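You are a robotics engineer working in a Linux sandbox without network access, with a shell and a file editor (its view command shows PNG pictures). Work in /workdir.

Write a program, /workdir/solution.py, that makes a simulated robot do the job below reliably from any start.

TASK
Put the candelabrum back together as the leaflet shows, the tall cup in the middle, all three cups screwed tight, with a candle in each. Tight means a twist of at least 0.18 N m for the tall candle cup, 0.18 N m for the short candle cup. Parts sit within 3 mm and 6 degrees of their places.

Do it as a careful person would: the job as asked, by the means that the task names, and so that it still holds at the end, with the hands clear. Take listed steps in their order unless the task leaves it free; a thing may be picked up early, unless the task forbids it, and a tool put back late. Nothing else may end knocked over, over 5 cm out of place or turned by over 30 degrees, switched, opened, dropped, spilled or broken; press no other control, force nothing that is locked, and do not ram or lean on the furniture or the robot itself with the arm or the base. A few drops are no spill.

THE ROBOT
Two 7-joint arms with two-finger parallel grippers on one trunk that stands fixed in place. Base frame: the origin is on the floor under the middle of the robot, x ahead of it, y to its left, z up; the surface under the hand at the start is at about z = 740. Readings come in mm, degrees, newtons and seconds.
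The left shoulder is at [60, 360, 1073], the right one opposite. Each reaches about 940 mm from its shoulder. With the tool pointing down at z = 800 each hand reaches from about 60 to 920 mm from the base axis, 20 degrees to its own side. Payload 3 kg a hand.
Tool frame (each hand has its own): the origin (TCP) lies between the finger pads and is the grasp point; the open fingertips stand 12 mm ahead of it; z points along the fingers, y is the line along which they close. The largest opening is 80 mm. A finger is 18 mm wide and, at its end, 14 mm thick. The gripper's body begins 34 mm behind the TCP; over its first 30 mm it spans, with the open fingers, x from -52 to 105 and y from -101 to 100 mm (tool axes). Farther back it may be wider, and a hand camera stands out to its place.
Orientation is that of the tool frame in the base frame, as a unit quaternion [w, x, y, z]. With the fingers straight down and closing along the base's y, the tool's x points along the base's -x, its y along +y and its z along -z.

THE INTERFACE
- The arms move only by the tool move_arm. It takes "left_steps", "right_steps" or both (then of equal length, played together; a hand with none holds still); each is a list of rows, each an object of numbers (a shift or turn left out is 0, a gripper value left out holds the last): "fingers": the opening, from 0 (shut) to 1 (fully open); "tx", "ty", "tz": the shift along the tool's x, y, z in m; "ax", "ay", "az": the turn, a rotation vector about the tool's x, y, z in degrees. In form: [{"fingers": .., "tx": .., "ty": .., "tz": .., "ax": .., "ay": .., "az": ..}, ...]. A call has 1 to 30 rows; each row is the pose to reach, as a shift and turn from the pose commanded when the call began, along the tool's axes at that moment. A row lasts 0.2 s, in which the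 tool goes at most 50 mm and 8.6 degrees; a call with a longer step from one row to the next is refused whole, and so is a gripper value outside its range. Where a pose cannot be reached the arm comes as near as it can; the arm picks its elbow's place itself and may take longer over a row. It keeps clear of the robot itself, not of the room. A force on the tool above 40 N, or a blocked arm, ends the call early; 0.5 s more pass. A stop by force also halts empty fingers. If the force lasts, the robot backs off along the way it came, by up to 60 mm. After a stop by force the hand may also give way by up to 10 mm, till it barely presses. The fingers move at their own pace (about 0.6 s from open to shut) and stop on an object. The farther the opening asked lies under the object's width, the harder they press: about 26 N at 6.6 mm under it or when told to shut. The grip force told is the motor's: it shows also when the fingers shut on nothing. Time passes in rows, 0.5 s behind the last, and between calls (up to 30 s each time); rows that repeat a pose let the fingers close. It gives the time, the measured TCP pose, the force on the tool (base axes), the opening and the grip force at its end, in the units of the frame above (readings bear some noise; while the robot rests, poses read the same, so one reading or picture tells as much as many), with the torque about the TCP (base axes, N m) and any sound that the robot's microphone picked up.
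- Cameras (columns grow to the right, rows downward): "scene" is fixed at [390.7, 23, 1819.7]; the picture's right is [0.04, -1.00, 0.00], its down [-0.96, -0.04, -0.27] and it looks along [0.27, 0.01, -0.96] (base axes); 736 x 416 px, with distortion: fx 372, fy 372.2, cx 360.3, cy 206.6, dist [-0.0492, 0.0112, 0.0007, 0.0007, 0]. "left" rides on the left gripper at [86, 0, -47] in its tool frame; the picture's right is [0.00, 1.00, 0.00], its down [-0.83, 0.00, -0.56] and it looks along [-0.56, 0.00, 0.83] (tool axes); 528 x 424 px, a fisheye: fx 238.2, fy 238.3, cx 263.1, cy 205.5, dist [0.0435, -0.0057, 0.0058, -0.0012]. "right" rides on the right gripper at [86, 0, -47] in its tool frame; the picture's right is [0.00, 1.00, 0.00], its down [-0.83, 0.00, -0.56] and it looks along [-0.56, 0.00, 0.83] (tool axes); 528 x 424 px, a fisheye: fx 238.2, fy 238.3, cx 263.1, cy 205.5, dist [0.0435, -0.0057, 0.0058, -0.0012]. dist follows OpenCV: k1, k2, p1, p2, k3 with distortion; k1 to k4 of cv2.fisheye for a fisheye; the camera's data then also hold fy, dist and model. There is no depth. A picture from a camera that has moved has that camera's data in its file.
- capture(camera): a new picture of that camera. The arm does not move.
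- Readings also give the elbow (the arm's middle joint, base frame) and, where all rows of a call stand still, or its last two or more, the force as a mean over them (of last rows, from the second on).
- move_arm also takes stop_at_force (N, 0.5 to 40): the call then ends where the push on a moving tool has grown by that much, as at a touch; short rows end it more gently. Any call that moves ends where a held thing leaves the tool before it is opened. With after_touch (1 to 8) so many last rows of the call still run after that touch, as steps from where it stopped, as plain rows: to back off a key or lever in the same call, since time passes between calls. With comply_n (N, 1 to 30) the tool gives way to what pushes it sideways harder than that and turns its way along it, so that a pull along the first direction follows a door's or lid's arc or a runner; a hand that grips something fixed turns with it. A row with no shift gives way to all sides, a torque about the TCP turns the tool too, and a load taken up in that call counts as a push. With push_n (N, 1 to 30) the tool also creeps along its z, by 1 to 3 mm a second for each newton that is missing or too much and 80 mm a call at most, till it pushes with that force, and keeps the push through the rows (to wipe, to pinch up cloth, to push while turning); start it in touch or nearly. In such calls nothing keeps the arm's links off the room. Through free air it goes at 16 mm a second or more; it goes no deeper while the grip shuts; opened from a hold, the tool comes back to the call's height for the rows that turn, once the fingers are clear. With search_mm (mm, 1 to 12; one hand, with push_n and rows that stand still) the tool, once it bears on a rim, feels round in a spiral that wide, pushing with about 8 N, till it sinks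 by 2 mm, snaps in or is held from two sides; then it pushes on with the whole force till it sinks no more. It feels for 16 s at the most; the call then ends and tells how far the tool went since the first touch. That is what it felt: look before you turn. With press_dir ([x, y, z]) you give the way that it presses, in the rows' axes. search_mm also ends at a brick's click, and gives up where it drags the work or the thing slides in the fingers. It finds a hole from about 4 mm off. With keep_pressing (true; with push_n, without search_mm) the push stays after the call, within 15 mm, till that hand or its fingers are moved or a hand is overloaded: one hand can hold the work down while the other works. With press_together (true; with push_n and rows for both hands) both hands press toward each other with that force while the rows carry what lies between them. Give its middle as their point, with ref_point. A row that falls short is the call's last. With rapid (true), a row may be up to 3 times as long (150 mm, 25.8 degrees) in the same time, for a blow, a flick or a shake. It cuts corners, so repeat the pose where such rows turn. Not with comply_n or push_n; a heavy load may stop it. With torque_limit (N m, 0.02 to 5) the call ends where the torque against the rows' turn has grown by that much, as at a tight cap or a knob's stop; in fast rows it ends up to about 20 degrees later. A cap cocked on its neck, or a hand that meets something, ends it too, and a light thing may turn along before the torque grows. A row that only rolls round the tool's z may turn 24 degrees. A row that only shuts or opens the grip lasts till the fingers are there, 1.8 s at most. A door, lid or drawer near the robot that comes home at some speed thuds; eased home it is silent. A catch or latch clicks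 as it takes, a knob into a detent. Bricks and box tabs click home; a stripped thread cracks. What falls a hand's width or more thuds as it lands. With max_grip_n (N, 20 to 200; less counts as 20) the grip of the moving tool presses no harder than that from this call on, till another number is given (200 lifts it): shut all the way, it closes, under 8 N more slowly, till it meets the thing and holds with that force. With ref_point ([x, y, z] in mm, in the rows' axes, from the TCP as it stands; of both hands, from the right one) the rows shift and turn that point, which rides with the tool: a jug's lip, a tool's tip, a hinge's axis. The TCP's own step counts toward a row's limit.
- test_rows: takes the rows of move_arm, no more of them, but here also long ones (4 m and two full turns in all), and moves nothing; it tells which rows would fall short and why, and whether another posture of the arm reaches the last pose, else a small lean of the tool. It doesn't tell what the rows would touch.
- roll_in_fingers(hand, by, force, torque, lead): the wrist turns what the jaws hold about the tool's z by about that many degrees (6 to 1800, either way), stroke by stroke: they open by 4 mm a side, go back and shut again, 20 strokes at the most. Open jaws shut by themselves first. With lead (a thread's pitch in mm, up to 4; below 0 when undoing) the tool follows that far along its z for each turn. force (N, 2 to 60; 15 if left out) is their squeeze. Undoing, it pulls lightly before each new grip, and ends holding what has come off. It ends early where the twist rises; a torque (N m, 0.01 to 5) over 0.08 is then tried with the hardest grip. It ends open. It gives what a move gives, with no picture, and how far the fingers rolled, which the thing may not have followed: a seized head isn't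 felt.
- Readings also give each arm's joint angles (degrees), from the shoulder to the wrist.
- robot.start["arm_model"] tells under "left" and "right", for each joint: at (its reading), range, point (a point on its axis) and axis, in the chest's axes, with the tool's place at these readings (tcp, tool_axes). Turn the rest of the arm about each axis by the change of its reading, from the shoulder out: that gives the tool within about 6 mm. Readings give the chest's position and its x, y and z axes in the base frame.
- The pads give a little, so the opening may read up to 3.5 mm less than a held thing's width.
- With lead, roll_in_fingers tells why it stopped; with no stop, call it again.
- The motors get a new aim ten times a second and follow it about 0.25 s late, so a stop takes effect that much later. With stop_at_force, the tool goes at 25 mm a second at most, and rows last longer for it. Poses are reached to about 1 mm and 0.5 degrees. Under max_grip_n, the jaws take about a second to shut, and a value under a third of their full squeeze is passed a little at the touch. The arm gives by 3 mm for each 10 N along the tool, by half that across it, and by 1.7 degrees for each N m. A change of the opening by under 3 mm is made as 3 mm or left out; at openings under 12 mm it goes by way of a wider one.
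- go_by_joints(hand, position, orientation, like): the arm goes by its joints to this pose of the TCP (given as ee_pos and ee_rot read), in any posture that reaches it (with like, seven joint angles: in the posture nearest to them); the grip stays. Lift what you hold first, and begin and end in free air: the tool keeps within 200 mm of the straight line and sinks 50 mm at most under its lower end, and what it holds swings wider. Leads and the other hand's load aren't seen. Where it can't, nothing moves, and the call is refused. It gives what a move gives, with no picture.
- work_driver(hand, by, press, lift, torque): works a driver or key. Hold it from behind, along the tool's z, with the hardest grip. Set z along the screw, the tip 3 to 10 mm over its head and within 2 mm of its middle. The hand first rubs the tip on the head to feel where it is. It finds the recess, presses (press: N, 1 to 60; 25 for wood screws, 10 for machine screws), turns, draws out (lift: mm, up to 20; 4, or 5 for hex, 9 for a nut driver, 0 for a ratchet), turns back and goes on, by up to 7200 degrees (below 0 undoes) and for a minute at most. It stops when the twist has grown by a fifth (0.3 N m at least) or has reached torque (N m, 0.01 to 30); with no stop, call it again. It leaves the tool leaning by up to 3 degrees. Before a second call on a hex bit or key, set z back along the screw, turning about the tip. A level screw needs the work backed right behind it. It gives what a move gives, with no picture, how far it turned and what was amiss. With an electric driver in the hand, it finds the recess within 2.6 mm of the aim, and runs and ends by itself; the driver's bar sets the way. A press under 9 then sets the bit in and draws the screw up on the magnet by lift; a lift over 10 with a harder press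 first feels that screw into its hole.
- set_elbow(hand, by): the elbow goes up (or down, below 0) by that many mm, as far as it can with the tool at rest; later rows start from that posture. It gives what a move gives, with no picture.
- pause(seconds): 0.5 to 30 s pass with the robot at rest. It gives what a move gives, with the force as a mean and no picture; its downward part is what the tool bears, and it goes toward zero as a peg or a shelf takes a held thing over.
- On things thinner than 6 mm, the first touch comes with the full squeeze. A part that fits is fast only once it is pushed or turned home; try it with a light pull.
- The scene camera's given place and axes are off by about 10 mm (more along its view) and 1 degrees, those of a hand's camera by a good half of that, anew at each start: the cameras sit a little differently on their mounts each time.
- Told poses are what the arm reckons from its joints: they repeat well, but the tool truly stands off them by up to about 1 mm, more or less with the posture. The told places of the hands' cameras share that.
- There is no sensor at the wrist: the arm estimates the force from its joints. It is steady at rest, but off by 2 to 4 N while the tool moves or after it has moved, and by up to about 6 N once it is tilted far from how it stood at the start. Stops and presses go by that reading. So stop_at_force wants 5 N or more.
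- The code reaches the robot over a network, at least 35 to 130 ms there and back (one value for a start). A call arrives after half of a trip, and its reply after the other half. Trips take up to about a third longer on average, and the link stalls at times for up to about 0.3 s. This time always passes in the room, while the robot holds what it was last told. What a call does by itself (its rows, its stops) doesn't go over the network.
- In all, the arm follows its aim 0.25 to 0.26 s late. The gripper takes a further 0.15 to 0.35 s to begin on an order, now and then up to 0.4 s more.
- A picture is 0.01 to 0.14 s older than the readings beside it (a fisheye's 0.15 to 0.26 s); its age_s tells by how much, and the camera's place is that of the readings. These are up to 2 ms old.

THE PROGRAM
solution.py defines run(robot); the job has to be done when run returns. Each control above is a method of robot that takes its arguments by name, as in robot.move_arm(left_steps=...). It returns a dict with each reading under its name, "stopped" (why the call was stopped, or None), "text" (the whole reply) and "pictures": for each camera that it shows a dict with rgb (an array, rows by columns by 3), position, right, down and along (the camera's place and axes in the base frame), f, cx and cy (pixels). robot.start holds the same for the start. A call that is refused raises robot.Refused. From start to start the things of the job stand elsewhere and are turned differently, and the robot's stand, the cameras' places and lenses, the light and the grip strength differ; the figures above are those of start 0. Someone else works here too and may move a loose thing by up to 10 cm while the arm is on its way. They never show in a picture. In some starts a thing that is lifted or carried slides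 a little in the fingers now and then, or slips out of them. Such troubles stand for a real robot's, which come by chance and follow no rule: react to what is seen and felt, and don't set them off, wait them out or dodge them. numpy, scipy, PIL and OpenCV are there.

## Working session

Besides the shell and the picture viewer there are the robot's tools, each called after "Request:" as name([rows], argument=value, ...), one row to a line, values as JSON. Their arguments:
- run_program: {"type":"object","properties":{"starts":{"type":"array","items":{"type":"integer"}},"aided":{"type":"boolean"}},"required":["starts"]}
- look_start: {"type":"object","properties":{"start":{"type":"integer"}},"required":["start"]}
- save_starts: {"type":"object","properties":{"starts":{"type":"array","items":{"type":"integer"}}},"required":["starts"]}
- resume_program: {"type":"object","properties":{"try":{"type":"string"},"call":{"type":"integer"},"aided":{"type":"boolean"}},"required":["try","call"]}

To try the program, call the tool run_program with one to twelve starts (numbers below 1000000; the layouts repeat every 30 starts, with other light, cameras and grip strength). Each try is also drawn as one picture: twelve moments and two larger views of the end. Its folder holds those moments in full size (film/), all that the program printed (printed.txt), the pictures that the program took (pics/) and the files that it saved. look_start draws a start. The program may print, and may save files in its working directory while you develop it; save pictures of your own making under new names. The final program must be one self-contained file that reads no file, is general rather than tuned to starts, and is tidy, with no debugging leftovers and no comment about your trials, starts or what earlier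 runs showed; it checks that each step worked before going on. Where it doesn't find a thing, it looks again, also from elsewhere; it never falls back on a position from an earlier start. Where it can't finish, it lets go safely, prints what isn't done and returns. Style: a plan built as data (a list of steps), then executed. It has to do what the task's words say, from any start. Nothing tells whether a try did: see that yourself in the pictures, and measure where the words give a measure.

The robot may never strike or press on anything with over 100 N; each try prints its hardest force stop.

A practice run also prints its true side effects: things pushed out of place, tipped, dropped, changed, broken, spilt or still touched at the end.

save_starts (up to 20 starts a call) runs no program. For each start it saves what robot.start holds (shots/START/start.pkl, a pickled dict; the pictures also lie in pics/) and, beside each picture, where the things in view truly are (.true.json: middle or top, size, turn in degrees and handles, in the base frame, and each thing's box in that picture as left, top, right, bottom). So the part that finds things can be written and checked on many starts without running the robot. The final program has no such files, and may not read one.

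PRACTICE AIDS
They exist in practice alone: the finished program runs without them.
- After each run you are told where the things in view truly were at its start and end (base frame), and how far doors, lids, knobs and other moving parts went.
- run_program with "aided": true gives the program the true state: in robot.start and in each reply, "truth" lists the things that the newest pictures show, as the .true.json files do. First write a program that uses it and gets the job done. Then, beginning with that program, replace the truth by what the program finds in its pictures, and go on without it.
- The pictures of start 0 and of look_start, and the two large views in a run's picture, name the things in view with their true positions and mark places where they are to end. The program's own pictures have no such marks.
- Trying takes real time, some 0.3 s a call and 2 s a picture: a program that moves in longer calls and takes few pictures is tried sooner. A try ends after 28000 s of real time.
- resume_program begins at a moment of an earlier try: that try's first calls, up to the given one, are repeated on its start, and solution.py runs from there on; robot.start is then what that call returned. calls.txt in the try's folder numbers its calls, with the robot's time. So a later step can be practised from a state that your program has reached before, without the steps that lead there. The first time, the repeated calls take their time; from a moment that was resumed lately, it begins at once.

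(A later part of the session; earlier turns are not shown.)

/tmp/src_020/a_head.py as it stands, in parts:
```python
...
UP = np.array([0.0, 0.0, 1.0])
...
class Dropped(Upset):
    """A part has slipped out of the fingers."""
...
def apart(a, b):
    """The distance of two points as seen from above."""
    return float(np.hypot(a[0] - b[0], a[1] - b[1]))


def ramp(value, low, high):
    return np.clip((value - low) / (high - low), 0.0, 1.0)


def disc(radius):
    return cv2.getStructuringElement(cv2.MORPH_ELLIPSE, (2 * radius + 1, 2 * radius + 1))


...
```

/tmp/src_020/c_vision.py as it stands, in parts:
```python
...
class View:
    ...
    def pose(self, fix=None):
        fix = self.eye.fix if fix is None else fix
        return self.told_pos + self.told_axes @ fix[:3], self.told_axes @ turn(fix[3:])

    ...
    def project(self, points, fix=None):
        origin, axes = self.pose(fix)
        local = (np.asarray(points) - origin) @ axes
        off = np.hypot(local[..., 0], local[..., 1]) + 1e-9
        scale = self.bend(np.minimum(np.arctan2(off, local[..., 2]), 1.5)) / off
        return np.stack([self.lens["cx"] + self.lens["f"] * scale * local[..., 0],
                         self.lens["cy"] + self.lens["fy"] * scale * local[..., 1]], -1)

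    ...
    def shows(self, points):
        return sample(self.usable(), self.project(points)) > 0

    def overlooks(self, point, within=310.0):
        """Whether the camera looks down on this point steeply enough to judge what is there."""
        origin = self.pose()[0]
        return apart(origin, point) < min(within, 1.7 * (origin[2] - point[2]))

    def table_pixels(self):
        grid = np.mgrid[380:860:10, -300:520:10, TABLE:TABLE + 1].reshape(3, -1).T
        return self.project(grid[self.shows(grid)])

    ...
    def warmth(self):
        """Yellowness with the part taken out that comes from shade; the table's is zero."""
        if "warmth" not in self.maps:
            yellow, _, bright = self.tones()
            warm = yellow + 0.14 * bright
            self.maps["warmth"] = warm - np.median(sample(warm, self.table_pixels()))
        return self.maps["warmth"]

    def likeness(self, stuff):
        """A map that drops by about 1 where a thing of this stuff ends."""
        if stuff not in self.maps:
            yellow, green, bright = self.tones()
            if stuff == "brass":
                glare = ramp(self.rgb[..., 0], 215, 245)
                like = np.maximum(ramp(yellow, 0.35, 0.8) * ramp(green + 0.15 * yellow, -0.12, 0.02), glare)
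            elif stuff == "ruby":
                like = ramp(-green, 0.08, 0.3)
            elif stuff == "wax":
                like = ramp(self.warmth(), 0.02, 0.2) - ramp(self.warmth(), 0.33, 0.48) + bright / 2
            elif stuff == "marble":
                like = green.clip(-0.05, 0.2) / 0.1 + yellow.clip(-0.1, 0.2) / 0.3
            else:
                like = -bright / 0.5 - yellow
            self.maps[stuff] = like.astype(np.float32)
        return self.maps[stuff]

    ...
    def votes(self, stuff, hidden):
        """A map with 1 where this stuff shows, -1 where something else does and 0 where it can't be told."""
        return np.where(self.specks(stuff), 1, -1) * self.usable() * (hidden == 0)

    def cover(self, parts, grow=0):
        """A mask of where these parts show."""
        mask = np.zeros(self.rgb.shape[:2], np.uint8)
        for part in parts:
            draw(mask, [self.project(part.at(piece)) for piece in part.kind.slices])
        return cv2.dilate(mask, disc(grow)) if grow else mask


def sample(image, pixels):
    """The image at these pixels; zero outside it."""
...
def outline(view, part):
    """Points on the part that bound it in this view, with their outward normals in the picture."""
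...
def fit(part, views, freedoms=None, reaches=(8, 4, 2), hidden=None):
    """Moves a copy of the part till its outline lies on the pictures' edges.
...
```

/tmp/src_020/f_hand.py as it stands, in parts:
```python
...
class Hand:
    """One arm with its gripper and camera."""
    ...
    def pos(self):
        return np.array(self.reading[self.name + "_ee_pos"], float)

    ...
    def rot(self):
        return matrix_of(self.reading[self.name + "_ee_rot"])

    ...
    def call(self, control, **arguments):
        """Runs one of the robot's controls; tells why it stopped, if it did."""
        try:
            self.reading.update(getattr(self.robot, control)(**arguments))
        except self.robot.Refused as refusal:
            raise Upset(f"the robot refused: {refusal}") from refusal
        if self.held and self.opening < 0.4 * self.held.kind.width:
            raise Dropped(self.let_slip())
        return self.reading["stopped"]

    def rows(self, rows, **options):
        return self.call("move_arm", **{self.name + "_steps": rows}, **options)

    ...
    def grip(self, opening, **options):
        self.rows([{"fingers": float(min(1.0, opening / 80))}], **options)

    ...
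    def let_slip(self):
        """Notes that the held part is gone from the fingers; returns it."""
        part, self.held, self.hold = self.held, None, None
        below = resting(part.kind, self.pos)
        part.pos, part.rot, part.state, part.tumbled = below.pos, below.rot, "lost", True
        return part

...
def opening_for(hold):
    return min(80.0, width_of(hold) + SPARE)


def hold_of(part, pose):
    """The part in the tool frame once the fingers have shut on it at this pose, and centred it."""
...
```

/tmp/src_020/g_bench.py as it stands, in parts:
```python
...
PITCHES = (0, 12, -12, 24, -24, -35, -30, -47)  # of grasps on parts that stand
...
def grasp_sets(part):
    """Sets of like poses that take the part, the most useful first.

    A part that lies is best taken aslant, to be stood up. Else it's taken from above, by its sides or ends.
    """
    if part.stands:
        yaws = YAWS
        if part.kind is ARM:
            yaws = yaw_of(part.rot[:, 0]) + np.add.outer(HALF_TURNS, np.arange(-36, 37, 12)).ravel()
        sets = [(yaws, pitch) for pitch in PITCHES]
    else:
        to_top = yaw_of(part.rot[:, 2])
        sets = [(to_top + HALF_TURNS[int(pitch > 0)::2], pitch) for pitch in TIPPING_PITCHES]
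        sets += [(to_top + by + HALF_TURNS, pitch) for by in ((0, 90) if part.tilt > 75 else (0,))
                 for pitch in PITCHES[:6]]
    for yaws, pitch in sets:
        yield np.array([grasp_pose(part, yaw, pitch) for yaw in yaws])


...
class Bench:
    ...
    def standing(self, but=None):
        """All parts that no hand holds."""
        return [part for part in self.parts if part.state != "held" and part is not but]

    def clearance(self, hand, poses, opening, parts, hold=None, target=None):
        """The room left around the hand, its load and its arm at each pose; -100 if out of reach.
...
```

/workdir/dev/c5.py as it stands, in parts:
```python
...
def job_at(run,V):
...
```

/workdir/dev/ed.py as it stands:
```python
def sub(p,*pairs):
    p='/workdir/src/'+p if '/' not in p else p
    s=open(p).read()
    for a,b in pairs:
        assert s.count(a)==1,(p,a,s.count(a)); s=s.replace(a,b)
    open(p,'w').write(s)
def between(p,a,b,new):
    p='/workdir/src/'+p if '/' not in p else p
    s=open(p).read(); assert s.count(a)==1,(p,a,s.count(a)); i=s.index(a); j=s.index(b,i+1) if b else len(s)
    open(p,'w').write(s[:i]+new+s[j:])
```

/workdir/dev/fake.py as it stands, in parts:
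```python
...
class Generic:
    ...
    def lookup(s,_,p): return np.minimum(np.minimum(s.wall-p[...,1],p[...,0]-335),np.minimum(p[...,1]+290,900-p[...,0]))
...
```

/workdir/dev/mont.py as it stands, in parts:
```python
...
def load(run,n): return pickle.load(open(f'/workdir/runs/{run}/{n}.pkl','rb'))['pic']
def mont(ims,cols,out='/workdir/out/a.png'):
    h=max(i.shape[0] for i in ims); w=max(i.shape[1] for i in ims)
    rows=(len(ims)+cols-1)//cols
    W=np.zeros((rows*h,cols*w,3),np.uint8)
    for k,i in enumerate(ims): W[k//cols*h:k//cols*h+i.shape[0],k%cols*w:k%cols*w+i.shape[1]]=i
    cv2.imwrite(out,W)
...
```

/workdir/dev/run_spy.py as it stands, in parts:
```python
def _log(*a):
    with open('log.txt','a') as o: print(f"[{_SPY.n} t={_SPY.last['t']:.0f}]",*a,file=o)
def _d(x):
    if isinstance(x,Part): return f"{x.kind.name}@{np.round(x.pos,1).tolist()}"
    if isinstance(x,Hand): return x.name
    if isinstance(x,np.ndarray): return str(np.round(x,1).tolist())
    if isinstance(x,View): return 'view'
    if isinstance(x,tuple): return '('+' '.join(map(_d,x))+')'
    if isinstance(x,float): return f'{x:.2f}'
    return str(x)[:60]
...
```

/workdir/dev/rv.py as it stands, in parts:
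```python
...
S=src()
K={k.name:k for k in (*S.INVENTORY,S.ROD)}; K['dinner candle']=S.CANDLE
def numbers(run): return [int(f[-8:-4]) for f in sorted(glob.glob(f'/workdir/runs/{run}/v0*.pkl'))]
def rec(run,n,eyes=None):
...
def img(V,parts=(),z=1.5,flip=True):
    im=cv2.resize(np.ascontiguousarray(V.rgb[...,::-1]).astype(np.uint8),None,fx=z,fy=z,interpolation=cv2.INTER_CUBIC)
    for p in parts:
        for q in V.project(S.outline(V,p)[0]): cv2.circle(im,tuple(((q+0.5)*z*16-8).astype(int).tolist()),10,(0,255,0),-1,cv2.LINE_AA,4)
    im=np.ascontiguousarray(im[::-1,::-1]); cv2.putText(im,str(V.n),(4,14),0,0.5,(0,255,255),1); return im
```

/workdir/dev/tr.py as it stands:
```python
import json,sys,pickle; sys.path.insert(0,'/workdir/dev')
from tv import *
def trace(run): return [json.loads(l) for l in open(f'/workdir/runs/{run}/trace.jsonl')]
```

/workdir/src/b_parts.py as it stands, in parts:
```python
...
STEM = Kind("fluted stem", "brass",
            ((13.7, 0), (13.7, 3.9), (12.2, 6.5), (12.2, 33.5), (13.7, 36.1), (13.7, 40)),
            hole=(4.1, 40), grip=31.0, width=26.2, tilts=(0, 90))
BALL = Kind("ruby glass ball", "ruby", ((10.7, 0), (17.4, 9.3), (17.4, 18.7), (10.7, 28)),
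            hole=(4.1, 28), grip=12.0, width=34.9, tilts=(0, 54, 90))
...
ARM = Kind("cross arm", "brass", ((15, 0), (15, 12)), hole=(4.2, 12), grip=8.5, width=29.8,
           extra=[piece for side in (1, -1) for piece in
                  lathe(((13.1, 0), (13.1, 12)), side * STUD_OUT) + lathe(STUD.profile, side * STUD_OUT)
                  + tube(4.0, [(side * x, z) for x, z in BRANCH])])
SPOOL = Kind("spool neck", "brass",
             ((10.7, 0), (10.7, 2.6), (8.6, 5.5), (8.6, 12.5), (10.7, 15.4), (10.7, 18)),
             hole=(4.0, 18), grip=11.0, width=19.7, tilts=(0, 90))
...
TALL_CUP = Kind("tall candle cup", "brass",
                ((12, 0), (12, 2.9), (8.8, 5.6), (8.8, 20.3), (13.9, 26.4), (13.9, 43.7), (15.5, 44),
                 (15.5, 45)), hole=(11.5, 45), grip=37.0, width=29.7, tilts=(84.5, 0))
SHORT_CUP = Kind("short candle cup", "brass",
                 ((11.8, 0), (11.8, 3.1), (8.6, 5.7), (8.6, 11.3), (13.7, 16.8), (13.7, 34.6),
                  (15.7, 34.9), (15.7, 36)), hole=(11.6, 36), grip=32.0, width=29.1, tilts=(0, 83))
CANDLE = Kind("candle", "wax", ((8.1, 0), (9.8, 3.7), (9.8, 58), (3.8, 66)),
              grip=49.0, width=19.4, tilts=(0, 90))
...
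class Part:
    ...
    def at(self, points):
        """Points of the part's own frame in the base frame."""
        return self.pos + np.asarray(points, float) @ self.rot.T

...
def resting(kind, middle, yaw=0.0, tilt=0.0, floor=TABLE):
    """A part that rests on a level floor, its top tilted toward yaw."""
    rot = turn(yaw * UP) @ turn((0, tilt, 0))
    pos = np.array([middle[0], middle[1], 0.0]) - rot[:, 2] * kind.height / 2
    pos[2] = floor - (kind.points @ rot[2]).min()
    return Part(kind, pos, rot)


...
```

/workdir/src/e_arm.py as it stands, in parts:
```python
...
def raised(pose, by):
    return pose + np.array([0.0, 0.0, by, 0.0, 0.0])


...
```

View /workdir/out/a.png

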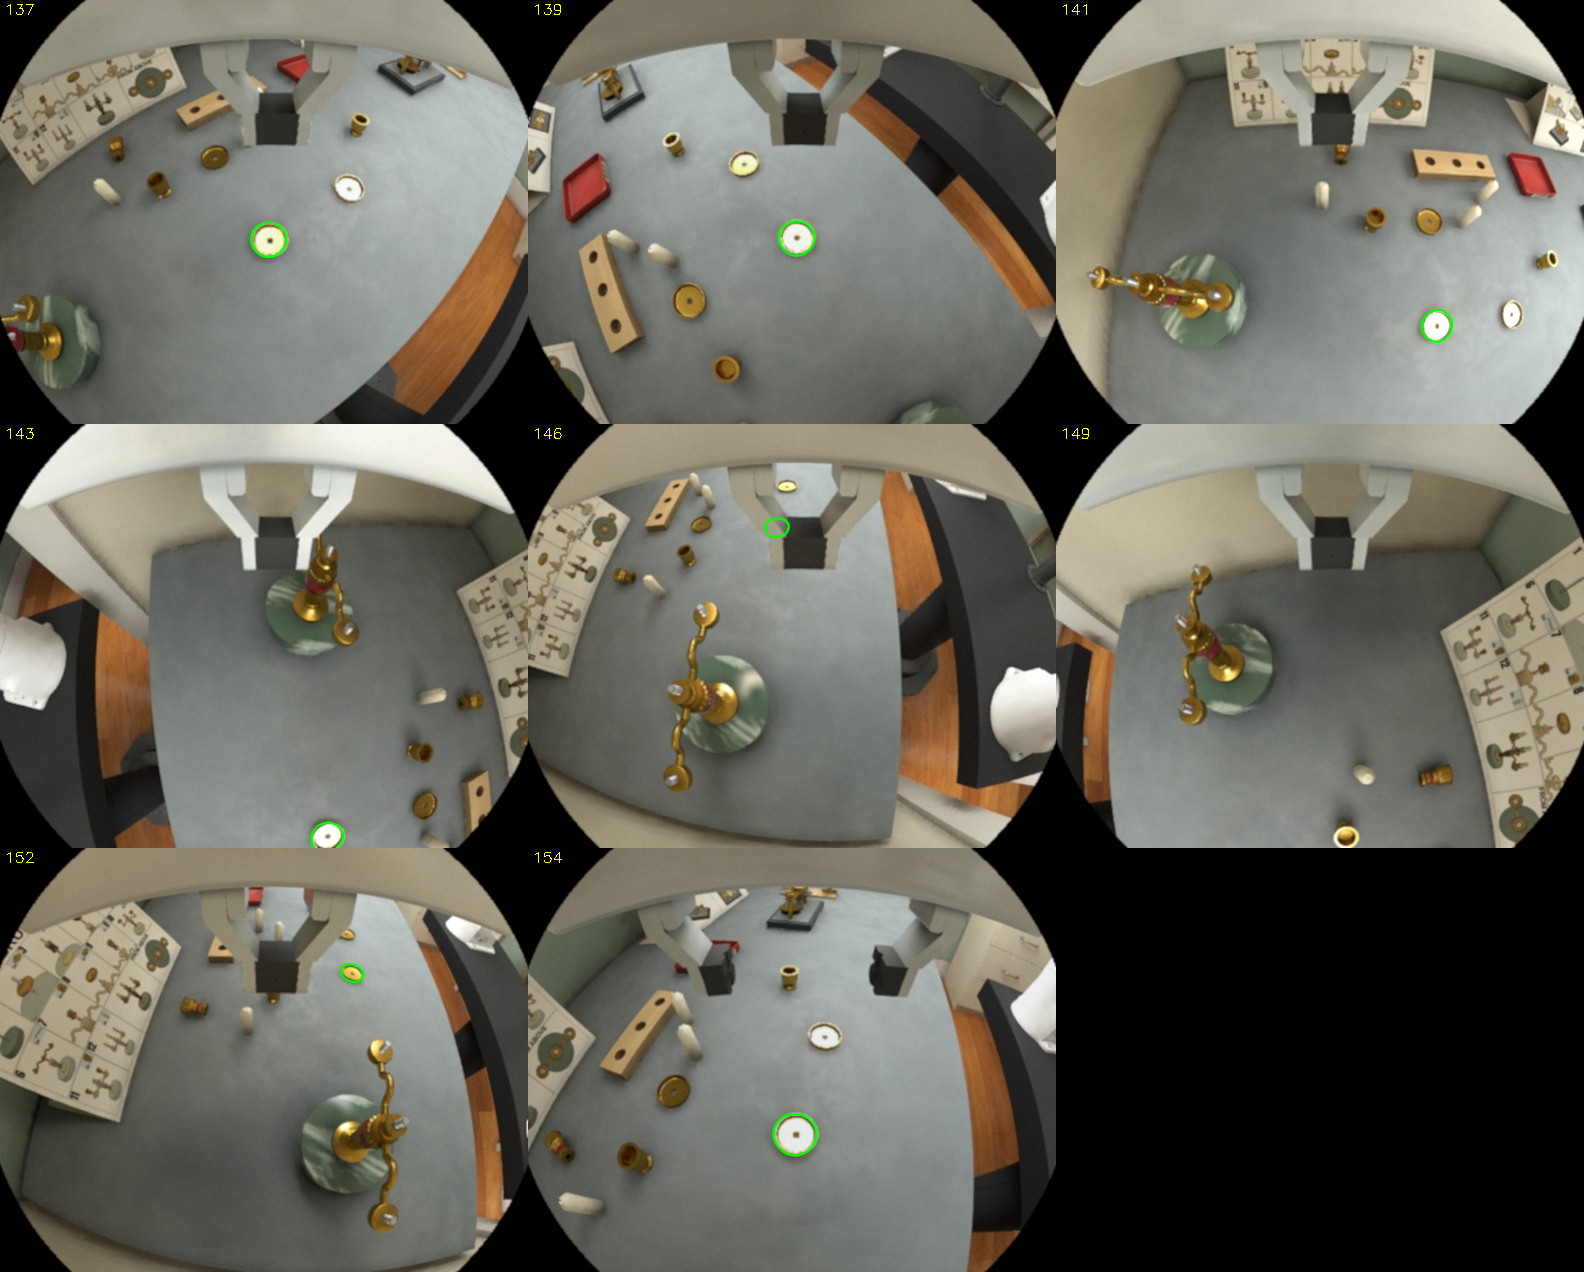

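```bash
cd /workdir; cat > /tmp/t1.py <<'E'
from c5 import *
run='020_start56'
ims=[]
for n,c in [(137,(561,2)),(137,(557,-150)),(139,(561,2)),(139,(557,-150)),(141,(561,2)),(141,(557,-150)),(154,(561,2)),(154,(557,-150))]:
    V=rec(run,n); p=S.resting(S.PAN,np.array(c)+(1,0)); q=V.project(p.middle).astype(int)
    seen,sup=S.fit(p,[V],reaches=(6,3,2))
    z=8; r=26
    def crop(a): return cv2.resize(np.ascontiguousarray(a[q[1]-r:q[1]+r,q[0]-r:q[0]+r]),None,fx=z*0.9,fy=z*0.9,interpolation=cv2.INTER_CUBIC)
    im=crop(V.rgb[...,::-1].astype(np.uint8))
    for pp,col in((p,(0,255,0)),(seen,(0,0,255))):
        for u in V.project(S.outline(V,pp)[0]): cv2.circle(im,tuple(((u-q+r+0.5)*z*.9).astype(int).tolist()),1,col,-1)
    cv2.putText(im,f'{n} {sup:.2f}',(3,14),0,0.5,(0,255,255),1)
    ims.append(im); print(n,V.rgb[q[1]+5,q[0]+5],np.median(S.sample(V.rgb,V.table_pixels()),0),seen.pos)
mont(ims,4)
E
/tmp/py /tmp/t1.py
```

```text
137 [243. 248. 213.] [120.79 124.31 118.26] [564.19   5.19 740.  ]
137 [245. 250. 250.] [120.79 124.31 118.26] [ 557.82 -155.99  740.  ]
139 [242. 245. 237.] [129.83 133.39 127.69] [556.7   -2.09 740.  ]
139 [241. 246. 205.] [129.83 133.39 127.69] [ 554.05 -156.6   740.  ]
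141 [255. 255. 255.] [137.59 140.7  134.04] [560.85  -1.3  740.  ]
141 [255. 255. 238.] [137.59 140.7  134.04] [ 557.78 -157.44  740.  ]
154 [233. 233. 232.] [132.16 137.07 132.53] [561.4    0.93 740.  ]
154 [233. 237. 239.] [132.16 137.07 132.53] [ 556.49 -158.55  740.  ]
```

View /workdir/out/a.png

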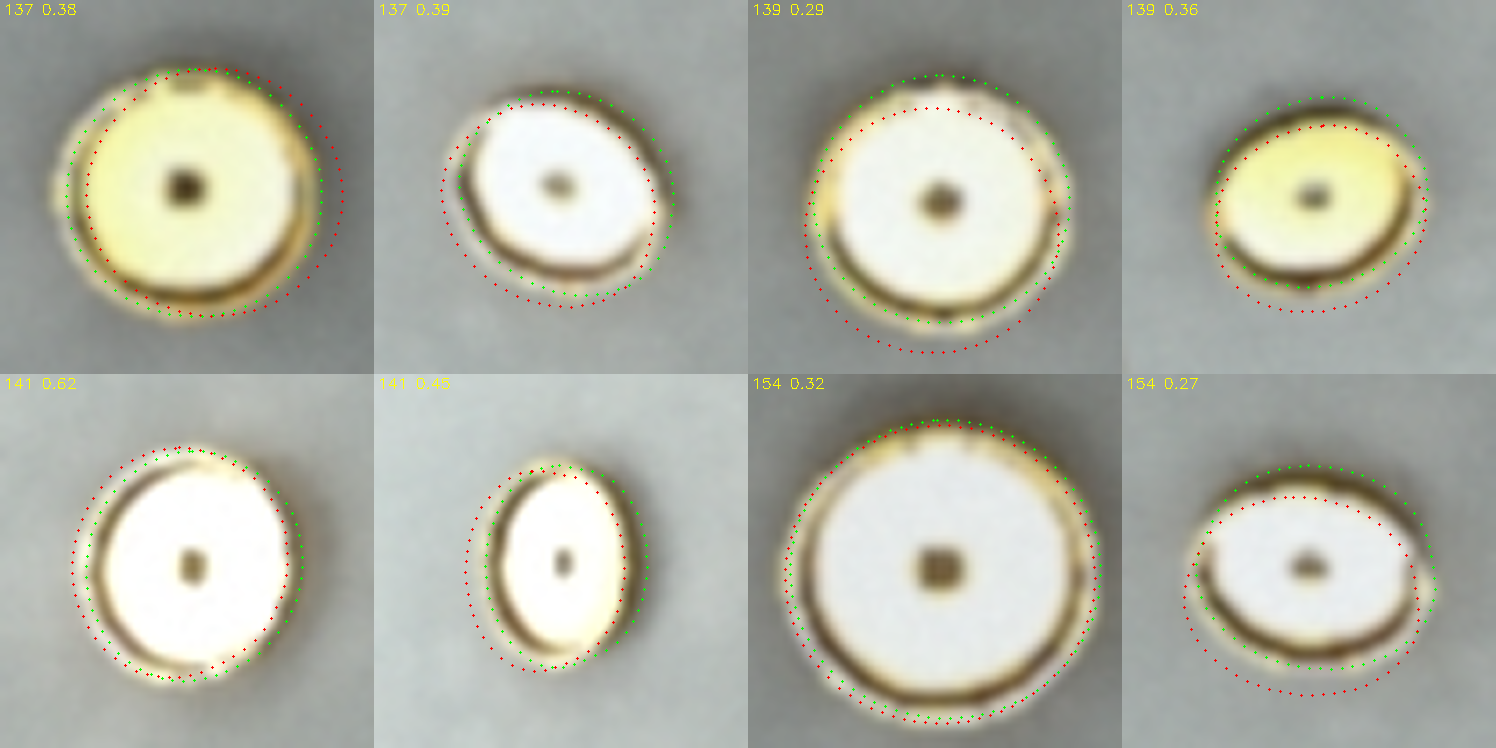

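```bash
cd /workdir; cat > dev/glare.py <<'E'
# fits of loose brass parts in recorded views against the truth, by share of glare
import sys; sys.path.insert(0,'/workdir/dev')
from rv import *
import os
def cases():
    f='/workdir/out/glare_cases.pkl'
    if os.path.exists(f): return pickle.load(open(f,'rb'))
    out=[]
    for run in sorted(os.listdir('/workdir/runs')):
        if run<'017' or not os.path.exists(f'/workdir/runs/{run}/room.pkl'): continue
        for n in numbers(run)[12:]:
            try: V=rec(run,n)
            except Exception: continue
            for p in V.parts:
                if p.state=='loose' and p.kind.stuff=='brass' and p.kind is not S.ARM and p.stands and V.overlooks(p.middle) and V.shows(p.at(p.kind.points)).mean()>0.8:
                    t=[t for t in V.truth or [] if t['name']==p.kind.name and S.apart(t['centre'],p.middle)<4 and t['tilt']<5]
                    if t: out.append((run,n,p.kind.name,t[0]['centre'],float((V.rgb[...,0][V.cover([p])>0]>205).mean()),float(np.linalg.norm(V.pose()[0]-p.middle)),float(np.percentile(V.rgb[...,0][V.cover([p])>0],80))))
    pickle.dump(out,open(f,'wb')); return out
if __name__=='__main__':
    C=cases(); rng=np.random.default_rng(0)
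    sel=[c for c in C if c[4]>0.25]; rest=[c for c in C if c[4]<=0.25]; sel=sorted(sel+[rest[i] for i in rng.choice(len(rest),250,replace=False)],key=lambda c:c[:2])
    R=[]; V=None
    for run,n,name,c,g,d,lev in sel:
        if V is None or (V.run,V.n)!=(run,n): V=rec(run,n); V.run=run
        p=S.resting(K[name],np.array(c)[:2]+rng.normal(0,1.5,2)); others=[q for q in V.parts if q.state in('loose','fitted') and S.apart(q.middle,p.middle)>12]
        seen,sup=S.fit(p,[V],reaches=(5,3,2),hidden={V:V.cover(others,1)})
        vote=V.votes('brass',V.cover(others,1))[V.cover([S.resting(K[name],c)])>0].mean()
        R.append((name=='drip pan',g>0.25,d<200,sup,S.apart(seen.middle,c),vote,lev,run,n))
    pickle.dump(R,open('/workdir/out/glare_res.pkl','wb'))
    for key in sorted({r[:3] for r in R}):
        a=np.array([r[3:7] for r in R if r[:3]==key]); print('pan,glare,near',key,len(a),'support 2/10/50%',np.percentile(a[:,0],[2,10,50]),'err 50/90/100',np.percentile(a[:,1],[50,90,100]),'vote 2/10',np.percentile(a[:,2],[2,10]),'lev',np.percentile(a[:,3],[2,10,50]))
E
time /tmp/py dev/glare.py
```

```text
pan,glare,near (False, False, False) 161 support 2/10/50% [0.7  0.79 0.91] err 50/90/100 [0.98 1.8  2.61] vote 2/10 [0.51 0.57] lev [ 85.4  95.  130. ]
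pan,glare,near (False, False, True) 34 support 2/10/50% [0.76 0.79 0.89] err 50/90/100 [0.94 1.41 1.73] vote 2/10 [0.76 0.79] lev [ 73.98  79.2  101.5 ]
pan,glare,near (False, True, False) 66 support 2/10/50% [0.58 0.6  0.8 ] err 50/90/100 [0.92 1.35 2.51] vote 2/10 [0.01 0.08] lev [219.72 233.5  245.  ]
pan,glare,near (False, True, True) 5 support 2/10/50% [0.86 0.87 0.9 ] err 50/90/100 [0.62 0.69 0.73] vote 2/10 [0.66 0.68] lev [241.4 243.  254. ]
pan,glare,near (True, False, False) 45 support 2/10/50% [0.71 0.77 0.9 ] err 50/90/100 [0.74 2.07 2.79] vote 2/10 [0.6  0.63] lev [ 89.04  95.   126.6 ]
pan,glare,near (True, False, True) 10 support 2/10/50% [0.75 0.82 0.9 ] err 50/90/100 [1.41 1.71 2.  ] vote 2/10 [0.81 0.81] lev [ 89.62  96.1  110.  ]
pan,glare,near (True, True, False) 94 support 2/10/50% [0.2  0.33 0.61] err 50/90/100 [1.66 5.61 9.7 ] vote 2/10 [-0.09  0.08] lev [213.72 234.3  255.  ]
pan,glare,near (True, True, True) 5 support 2/10/50% [0.55 0.63 0.86] err 50/90/100 [0.51 0.7  0.8 ] vote 2/10 [0.68 0.72] lev [238.64 241.2  255.  ]
real	0m38.737s
user	0m36.679s
sys	0m1.505s
```

```bash
cd /workdir; cat > /tmp/e1.py <<'E'
from ed import *
sub('c_vision.py',('''                glare = ramp(self.rgb[..., 0], 215, 245)
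                like = np.maximum(ramp(yellow, 0.35, 0.8) * ramp(green + 0.15 * yellow, -0.12, 0.02), glare)
''','''                like = ramp(yellow, 0.35, 0.8) * ramp(green + 0.15 * yellow, -0.12, 0.02)
                # Where the lamp glares on it, brass is white, with pale and dark seams.
                glare = ramp(self.rgb[..., 0], 205, 232)
                pale = cv2.morphologyEx(np.maximum(glare, ramp(self.warmth(), 0.06, 0.2)), cv2.MORPH_CLOSE, disc(2))
                like = np.maximum(like, np.minimum(pale, cv2.dilate(glare, disc(7))))
'''))
E
/tmp/py /tmp/e1.py; /tmp/py dev/glare.py
```

```text
pan,glare,near (False, False, False) 161 support 2/10/50% [0.69 0.75 0.91] err 50/90/100 [1.04 1.77 2.69] vote 2/10 [0.52 0.6 ] lev [ 85.4  95.  130. ]
pan,glare,near (False, False, True) 34 support 2/10/50% [0.73 0.78 0.89] err 50/90/100 [0.87 1.41 1.74] vote 2/10 [0.77 0.81] lev [ 73.98  79.2  101.5 ]
pan,glare,near (False, True, False) 66 support 2/10/50% [0.48 0.52 0.76] err 50/90/100 [0.93 1.53 2.33] vote 2/10 [0.39 0.84] lev [219.72 233.5  245.  ]
pan,glare,near (False, True, True) 5 support 2/10/50% [0.79 0.8  0.83] err 50/90/100 [0.61 0.81 0.94] vote 2/10 [0.9  0.91] lev [241.4 243.  254. ]
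pan,glare,near (True, False, False) 45 support 2/10/50% [0.71 0.77 0.9 ] err 50/90/100 [0.79 2.07 2.71] vote 2/10 [0.6  0.65] lev [ 89.04  95.   126.6 ]
pan,glare,near (True, False, True) 10 support 2/10/50% [0.75 0.82 0.91] err 50/90/100 [1.41 1.71 2.  ] vote 2/10 [0.81 0.81] lev [ 89.62  96.1  110.  ]
pan,glare,near (True, True, False) 94 support 2/10/50% [0.6  0.67 0.83] err 50/90/100 [1.08 2.1  2.72] vote 2/10 [0.81 0.92] lev [213.72 234.3  255.  ]
pan,glare,near (True, True, True) 5 support 2/10/50% [0.6  0.61 0.85] err 50/90/100 [0.5  1.45 1.88] vote 2/10 [0.93 0.94] lev [238.64 241.2  255.  ]
```

```bash
cd /workdir; for t in "0.1, 0.3" "0.14, 0.36"; do sed -i -E "s/ramp\(self.warmth\(\), [0-9.]+, [0-9.]+\)\), cv2.MORPH_CLOSE/ramp(self.warmth(), $t)), cv2.MORPH_CLOSE/" src/c_vision.py; echo $t; /tmp/py dev/glare.py | grep -E "True, (True|False)\)"; done; ls dev; cat dev/sv.py
```

```text
0.1, 0.3
pan,glare,near (False, True, False) 66 support 2/10/50% [0.54 0.61 0.84] err 50/90/100 [1.02 1.39 2.21] vote 2/10 [0.39 0.81] lev [219.72 233.5  245.  ]
pan,glare,near (False, True, True) 5 support 2/10/50% [0.89 0.89 0.89] err 50/90/100 [0.58 0.83 0.96] vote 2/10 [0.9 0.9] lev [241.4 243.  254. ]
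pan,glare,near (True, True, False) 94 support 2/10/50% [0.72 0.78 0.89] err 50/90/100 [0.96 1.92 2.58] vote 2/10 [0.74 0.84] lev [213.72 234.3  255.  ]
pan,glare,near (True, True, True) 5 support 2/10/50% [0.65 0.68 0.88] err 50/90/100 [0.46 1.34 1.74] vote 2/10 [0.92 0.93] lev [238.64 241.2  255.  ]
0.14, 0.36
pan,glare,near (False, True, False) 66 support 2/10/50% [0.56 0.65 0.88] err 50/90/100 [1.   1.38 2.25] vote 2/10 [0.39 0.79] lev [219.72 233.5  245.  ]
pan,glare,near (False, True, True) 5 support 2/10/50% [0.91 0.91 0.92] err 50/90/100 [0.58 0.8  0.92] vote 2/10 [0.89 0.9 ] lev [241.4 243.  254. ]
pan,glare,near (True, True, False) 94 support 2/10/50% [0.69 0.74 0.87] err 50/90/100 [1.03 1.9  2.93] vote 2/10 [0.61 0.76] lev [213.72 234.3  255.  ]
pan,glare,near (True, True, True) 5 support 2/10/50% [0.67 0.71 0.89] err 50/90/100 [0.46 1.33 1.73] vote 2/10 [0.92 0.92] lev [238.64 241.2  255.  ]
build.py
c1.py
c2.py
c3.py
c4.py
c5.py
c6.py
c7.py
cam0.py
dbg.py
dry.sh
ed.py
fake.py
glare.py
lib0.py
mont.py
only_survey.py
prof.py
prof2.py
run_close.py
run_close2.py
run_elbow.py
run_spy.py
run_wall.py
rv.py
spy.py
summ.py
sv.py
t1.py
t2.py
t3.py
t4.py
t5.py
t6.py
t7.py
t8.py
t9.py
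top.py
tr.py
tv.py
why.py
# replays the survey on recorded views and compares with the truth
import sys; sys.path.insert(0,'/workdir/dev')
from rv import *
class R: pass
class Done(Exception): pass
def replay(run):
    r=R(); r.start=pickle.load(open(f'/workdir/runs/{run}/start.pkl','rb')); J=S.Job(r); ns=numbers(run)[:12]; Vs=[]
    eyes={h.name:h.eye for h in J.hands}
    def look():
        Vs.append(rec(run,ns[len(Vs)],eyes)); return Vs[-1]
    for h in J.hands: h.look=look
    J.travel=lambda *a:None; J.find_lost=lambda h:None
    J.survey(); J.views=Vs
    T={}
    for V in Vs:
        for t in V.truth or []:
            if t['name'] in K: T[t['name'],tuple(t['centre'])]=t
    J.T=list(T.values())
    return J
if __name__=='__main__':
  for run in sys.argv[1:]:
    t0=time.time(); J=replay(run); errs=[]
    for p in J.which('loose'):
        errs.append((round(min(S.apart(p.middle,t['centre']) for t in J.T if K[t['name']] is p.kind),1),p.kind.name))
    print(run,f'{time.time()-t0:.0f}s lost',[p.kind.name for p in J.which('lost')],sorted(errs)[-2:],'wall',J.room.wall,flush=True)
```

```bash
cd /workdir; sed -i -E "s/ramp\(self.warmth\(\), [0-9.]+, [0-9.]+\)\), cv2.MORPH_CLOSE/ramp(self.warmth(), 0.11, 0.32)), cv2.MORPH_CLOSE/" src/c_vision.py; ls runs | tr '\n' ' '; R=$(for r in $(ls runs); do [ -f runs/$r/room.pkl ] && [ -f runs/$r/start.pkl ] && [ -f runs/$r/s0003.pkl ] && echo $r; done | awk '$1>="016"'); echo; echo $R | wc -w; time (echo $R | xargs -n 6 -P2 timeout 560 /tmp/py dev/sv.py 2>&1 | sort)
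```

```text
003_start0 004_start0 005_start0 006_start0 007_start0 008_start0 009_start1 009_start11 009_start12 009_start15 009_start16 009_start20 009_start25 009_start26 009_start29 009_start3 009_start7 009_start9 010_start0 010_start1 010_start9 011_start0 011_start1 012_start0 013_start0 013_start2 013_start5 013_start9 014_start0 015_start0 016_start0 017_start0 017_start10 017_start13 017_start25 018_start14 018_start17 018_start18 018_start19 018_start21 018_start22 018_start23 018_start24 018_start28 018_start4 018_start6 018_start8 019_start19 020_start35 020_start41 020_start49 020_start56 
19
017_start0 16s lost [] [(0.9, 'bell foot'), (1.1, 'marble base')] wall 557.5
017_start10 17s lost [] [(1.1, 'cross arm'), (1.3, 'short candle cup')] wall 557.5
017_start13 15s lost [] [(1.1, 'spool neck'), (1.3, 'bell foot')] wall 557.5
017_start25 17s lost [] [(1.1, 'fluted stem'), (1.1, 'ruby glass ball')] wall 557.5
018_start14 15s lost [] [(1.0, 'candle'), (1.3, 'beaded collar')] wall 560.0
018_start17 17s lost [] [(1.3, 'drip pan'), (1.4, 'drip pan')] wall 560.0
018_start19 17s lost [] [(1.0, 'tall candle cup'), (1.4, 'bell foot')] wall 557.5
018_start21 16s lost [] [(1.5, 'spool neck'), (2.2, 'drip pan')] wall 607.5
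018_start22 16s lost [] [(1.4, 'bell foot'), (1.4, 'drip pan')] wall 607.5
018_start23 17s lost [] [(0.8, 'bell foot'), (0.8, 'short candle cup')] wall 610.0
018_start24 18s lost [] [(1.2, 'fluted stem'), (1.5, 'drip pan')] wall 610.0
018_start28 19s lost [] [(1.2, 'drip pan'), (1.7, 'drip pan')] wall 660.0
018_start4 16s lost [] [(1.6, 'cross arm'), (1.7, 'candle')] wall 560.0
018_start6 19s lost [] [(1.2, 'bell foot'), (1.5, 'candle')] wall 607.5
018_start8 17s lost [] [(0.9, 'drip pan'), (1.1, 'drip pan')] wall 560.0
020_start35 19s lost [] [(1.3, 'cross arm'), (1.5, 'drip pan')] wall 657.5
020_start41 17s lost [] [(1.3, 'short candle cup'), (1.4, 'short candle cup')] wall 557.5
020_start49 16s lost [] [(1.9, 'ruby glass ball'), (2.4, 'beaded collar')] wall 560.0
020_start56 17s lost [] [(2.4, 'bell foot'), (2.9, 'cross arm')] wall 557.5
real	3m21.401s
user	5m9.182s
sys	0m7.499s
```

```bash
cd /workdir; cat dev/why.py; grep -h "Trying" runs/01[7-9]*/printed.txt runs/020*/printed.txt | sort | uniq -c; cat > /tmp/t1.py <<'E'
from c5 import *
import top as T
run='020_start56'
n=numbers(run)[-1]; V=rec(run,n); J,h=job_at(run,V); J.st=56
for p in J.parts:
    if p.state=='lost': p.state='loose'
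cup=[p for p in J.parts if p.kind is S.TALL_CUP][0]; print(cup.middle,cup.rot[:,2])
T.S=S
for poses in S.grasp_sets(cup):
    for h in J.hands:
        for pose in poses:
            op=S.opening_for(S.hold_of(cup,pose))
            g=[J.clearance(h,S.raised(pose,l)[None],op,J.standing(cup),None,cup)[0] for l in (0,16,40)]
            if max(g)>-100: print(h.name,pose,np.round(g))
print(J.room.lookup(J.room.leaning,cup.middle),J.room.lookup(J.room.low,cup.middle))
V=rec(run,[n for n in numbers(run) if n>191][0]); V2=rec(run,[n for n in numbers(run) if n>191][1])
mont([img(V,[cup]),img(V2,[cup])],2)
E
/tmp/py /tmp/t1.py
```

```text
import sys; sys.path.insert(0,'/workdir/dev')
from fake import *
def setup(st):
    r=Fake(st); J=r.J=Dry(r); J.T=true_parts(S,truth(st)); J.st=st; J.log=[]; J.pics=0; J.survey(); return J
def culprit(J,h,pose,opening,parts,target=None):
    q,ok=h.arm.solve(pose[None])
    if not ok[0]: return (-100,'reach '+str(q[0].round()))
    tips=S.finger_balls(opening); B=np.vstack([tips,S.PALM_BALLS]); M=pose[:3]+B[:,:3]@S.tool_axes(pose).T; L=h.arm.link_balls(q)[0]
    M=np.vstack([M,L[:,:3]]); R=np.r_[B[:,3],L[:,3]]; names=['tip']*len(tips)+[f'palm{tuple(int(v) for v in b[:3])}' for b in S.PALM_BALLS]+[f'link{i}' for i in range(len(L))]
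    out=[]
    for p in parts: d=S.distance_to(S.columns(p),M)-R; out.append((round(d.min()),p.kind.name,names[d.argmin()]))
    d=J.room.distance(M)-R; out.append((round(d.min()),'room',names[d.argmin()],M[d.argmin()].round().tolist()))
    d=(M[:,2]-740-R)[len(tips):]; out.append((round(d.min()),'table',names[len(tips)+d.argmin()]))
    if target:
        d=(S.distance_to(S.columns(target),M)-R)[len(tips):]+2
        if d.min()<0: out.append((round(d.min())-20,'target',names[len(tips)+d.argmin()]))
    return min(out)
def why(J,p,pitches=S.PITCHES,hands=None):
    print(J.st,p.kind.name,p.middle,'yaw',round(S.yaw_of(p.rot[:,0])),'base',J.base.pos)
    for h in hands or [J.left]:
      for pitch in pitches:
        res=[(min((culprit(J,h,S.raised(g,l),p.kind.width+16,J.standing(p),p) for l in (0,40)),key=lambda c:c[0]),g[3]) for g in S.grasp_poses(p,pitch)]
        b=max(res,key=lambda e:e[0][0]); print('   ',h.name,pitch,round(b[1]),b[0])
if __name__=='__main__':
    k=getattr(S,sys.argv[1])
    for st in map(int,sys.argv[2:]):
        J=setup(st); why(J,next(p for p in J.parts if p.kind is k),*([S.TIPPING_PITCHES,J.hands] if k is S.TALL_CUP else []))
      1 Trying again: no hand can get at the tall candle cup.
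      1 Trying again: the bell foot isn't where it was.
      3 Trying again: the candle isn't at its place.
      1 Trying again: the candle isn't where it was.
      1 Trying again: the cross arm doesn't go onto its post.
      1 Trying again: the drip pan isn't where it was.
      1 Trying again: the drip pan slipped out of the fingers.
      1 Trying again: the left hand was stopped on its way: stopped in row 4 (left hand): the held thing left the tool; the commanded pose is now the measured one.
      1 Trying again: the ruby glass ball slipped out of the fingers.
      1 Trying again: the spool neck slipped out of the fingers.
      1 Trying again: the tall candle cup doesn't look as expected.
      1 Trying again: the tall candle cup isn't where it was.
[895.  124.  754.1] [ 0.9 -0.3  0.1]
left [ 905.1  120.5  760.8 -199.5  -35. ] [-100.   25.   47.]
70.044624 127.475494
```

View /workdir/out/a.png

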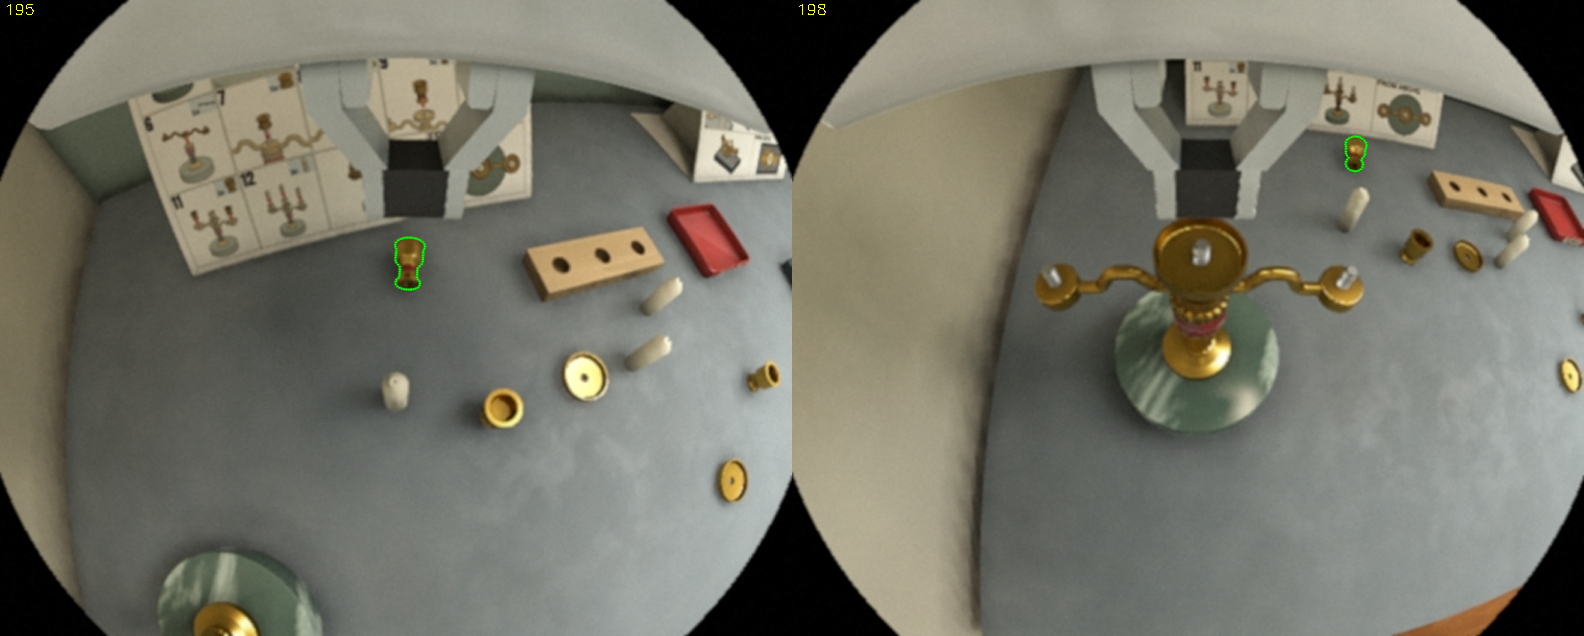

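```bash
cd /workdir; cat > dev/slide.py <<'E'
# the held part's true place against the model, in the tool frame
import sys; sys.path.insert(0,'/workdir/dev')
from rv import *
import os
for run in sys.argv[1:] or sorted(os.listdir('/workdir/runs')):
    if not os.path.exists(f'/workdir/runs/{run}/room.pkl') or run<'016': continue
    out=[]
    for n in numbers(run)[12:]:
        s=pickle.load(open(f'/workdir/runs/{run}/s{n:04d}.pkl','rb'))
        if not s['hold']: continue
        V=rec(run,n); p=V.load
        T=[t for t in V.truth or [] if K.get(t['name']) is p.kind and np.linalg.norm(t['centre']-p.middle)<60]
        if not T: continue
        t=min(T,key=lambda t:np.linalg.norm(t['centre']-p.middle)); P=p.at(p.kind.points); mid=(P.min(0)+P.max(0))/2
        d=(t['centre']-mid)@V.tool_rot
        if np.abs(d).max()>2.2 or abs(t['tilt']-p.tilt)>3: out.append(f"\n    {n} {p.kind.name} d={d.round(1)} tilt {t['tilt']} model {p.tilt:.0f} w={V.opening}")
        else: out.append('.')
    if out: print(run,''.join(out))
E
/tmp/py dev/slide.py; grep -l slipped runs/*/printed.txt
```

```text
017_start0 ...........
    243 drip pan d=[ 2.2  0.4 -1.1] tilt 0 model 0 w=46.7.....
017_start10 ..................
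017_start13 ..............
017_start25 .......
    155 tall candle cup d=[-2.5  0.5  0.9] tilt 1 model 0 w=29.4......
    339 candle d=[-0.2  0.   1.6] tilt 4 model 0 w=18.7.
020_start35 ........
    168 tall candle cup d=[-2.3 -0.8  0.9] tilt 1 model 0 w=29.0........
020_start41 ...................
020_start49 .......
    140 drip pan d=[ 0.5 -0.1  3.5] tilt 1 model 0 w=46.0
    154 tall candle cup d=[-0.7 -0.   1. ] tilt 91 model 84 w=45.0..........
020_start56 ........
runs/017_start13/printed.txt
runs/020_start56/printed.txt
```

```bash
cd /workdir; cat > /tmp/e1.py <<'E'
from ed import *
sub('f_hand.py',('''        if self.held and self.opening < 0.4 * self.held.kind.width:
            raise Dropped(self.let_slip())
        return self.reading["stopped"]
''','''        stop = self.reading["stopped"]
        if self.held and (self.opening < 0.4 * self.held.kind.width or "left the tool" in (stop or "")):
            raise Dropped(self.let_slip())
        return stop
'''))
sub('g_bench.py',("for pitch in PITCHES[:6]]","for pitch in PITCHES]"))
E
/tmp/py /tmp/e1.py; cat > dev/run_drop.py <<'E'
# practice only: lets parts fall during their first lift
_DROP={STEM:1,BALL:1,SPOOL:1,SHORT_CUP:2,CANDLE:3,ARM:1,TALL_CUP:1}; _dropped=set(); _go=Hand.go
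def _go2(s,*w,**k):
    p=s.held
    if p and p not in _dropped and p.kind in _DROP and s.pos[2]<800:
        _dropped.add(p); s.held=None; up=UP@s.rot/1000; f=s.opening
        rng=np.random.default_rng(int(s.pos[0]*10)); side=rng.normal(0,2.0,3)/1000
        s.rows([dict(zip(('tx','ty','tz'),(up*22*i+side*i).tolist()),**({'fingers':(f+5)/80} if i>=2 else {})) for i in range(1,7)])
        s.grip(0); s.held=p; _log('   PRACTICE DROP',_d(p))
        raise Dropped(s.let_slip())
    return _go(s,*w,**k)
Hand.go=_go2
E
cat dev/build.py; python dev/build.py dev/spy.py dev/run_spy.py dev/run_drop.py; mkdir -p /tmp/src_021; cp src/*.py /tmp/src_021; (for s in 1 2; do SEED=$s N=6 dev/dry.sh $(seq $s 2 29); done > out/dry_b.txt 2>&1 &)
```

```text
import glob,sys
files=sorted(glob.glob('/workdir/src/*.py'))+sys.argv[1:]
open('/workdir/solution.py','w').write(''.join(open(f).read() for f in files).rstrip('\n')+'\n')
```

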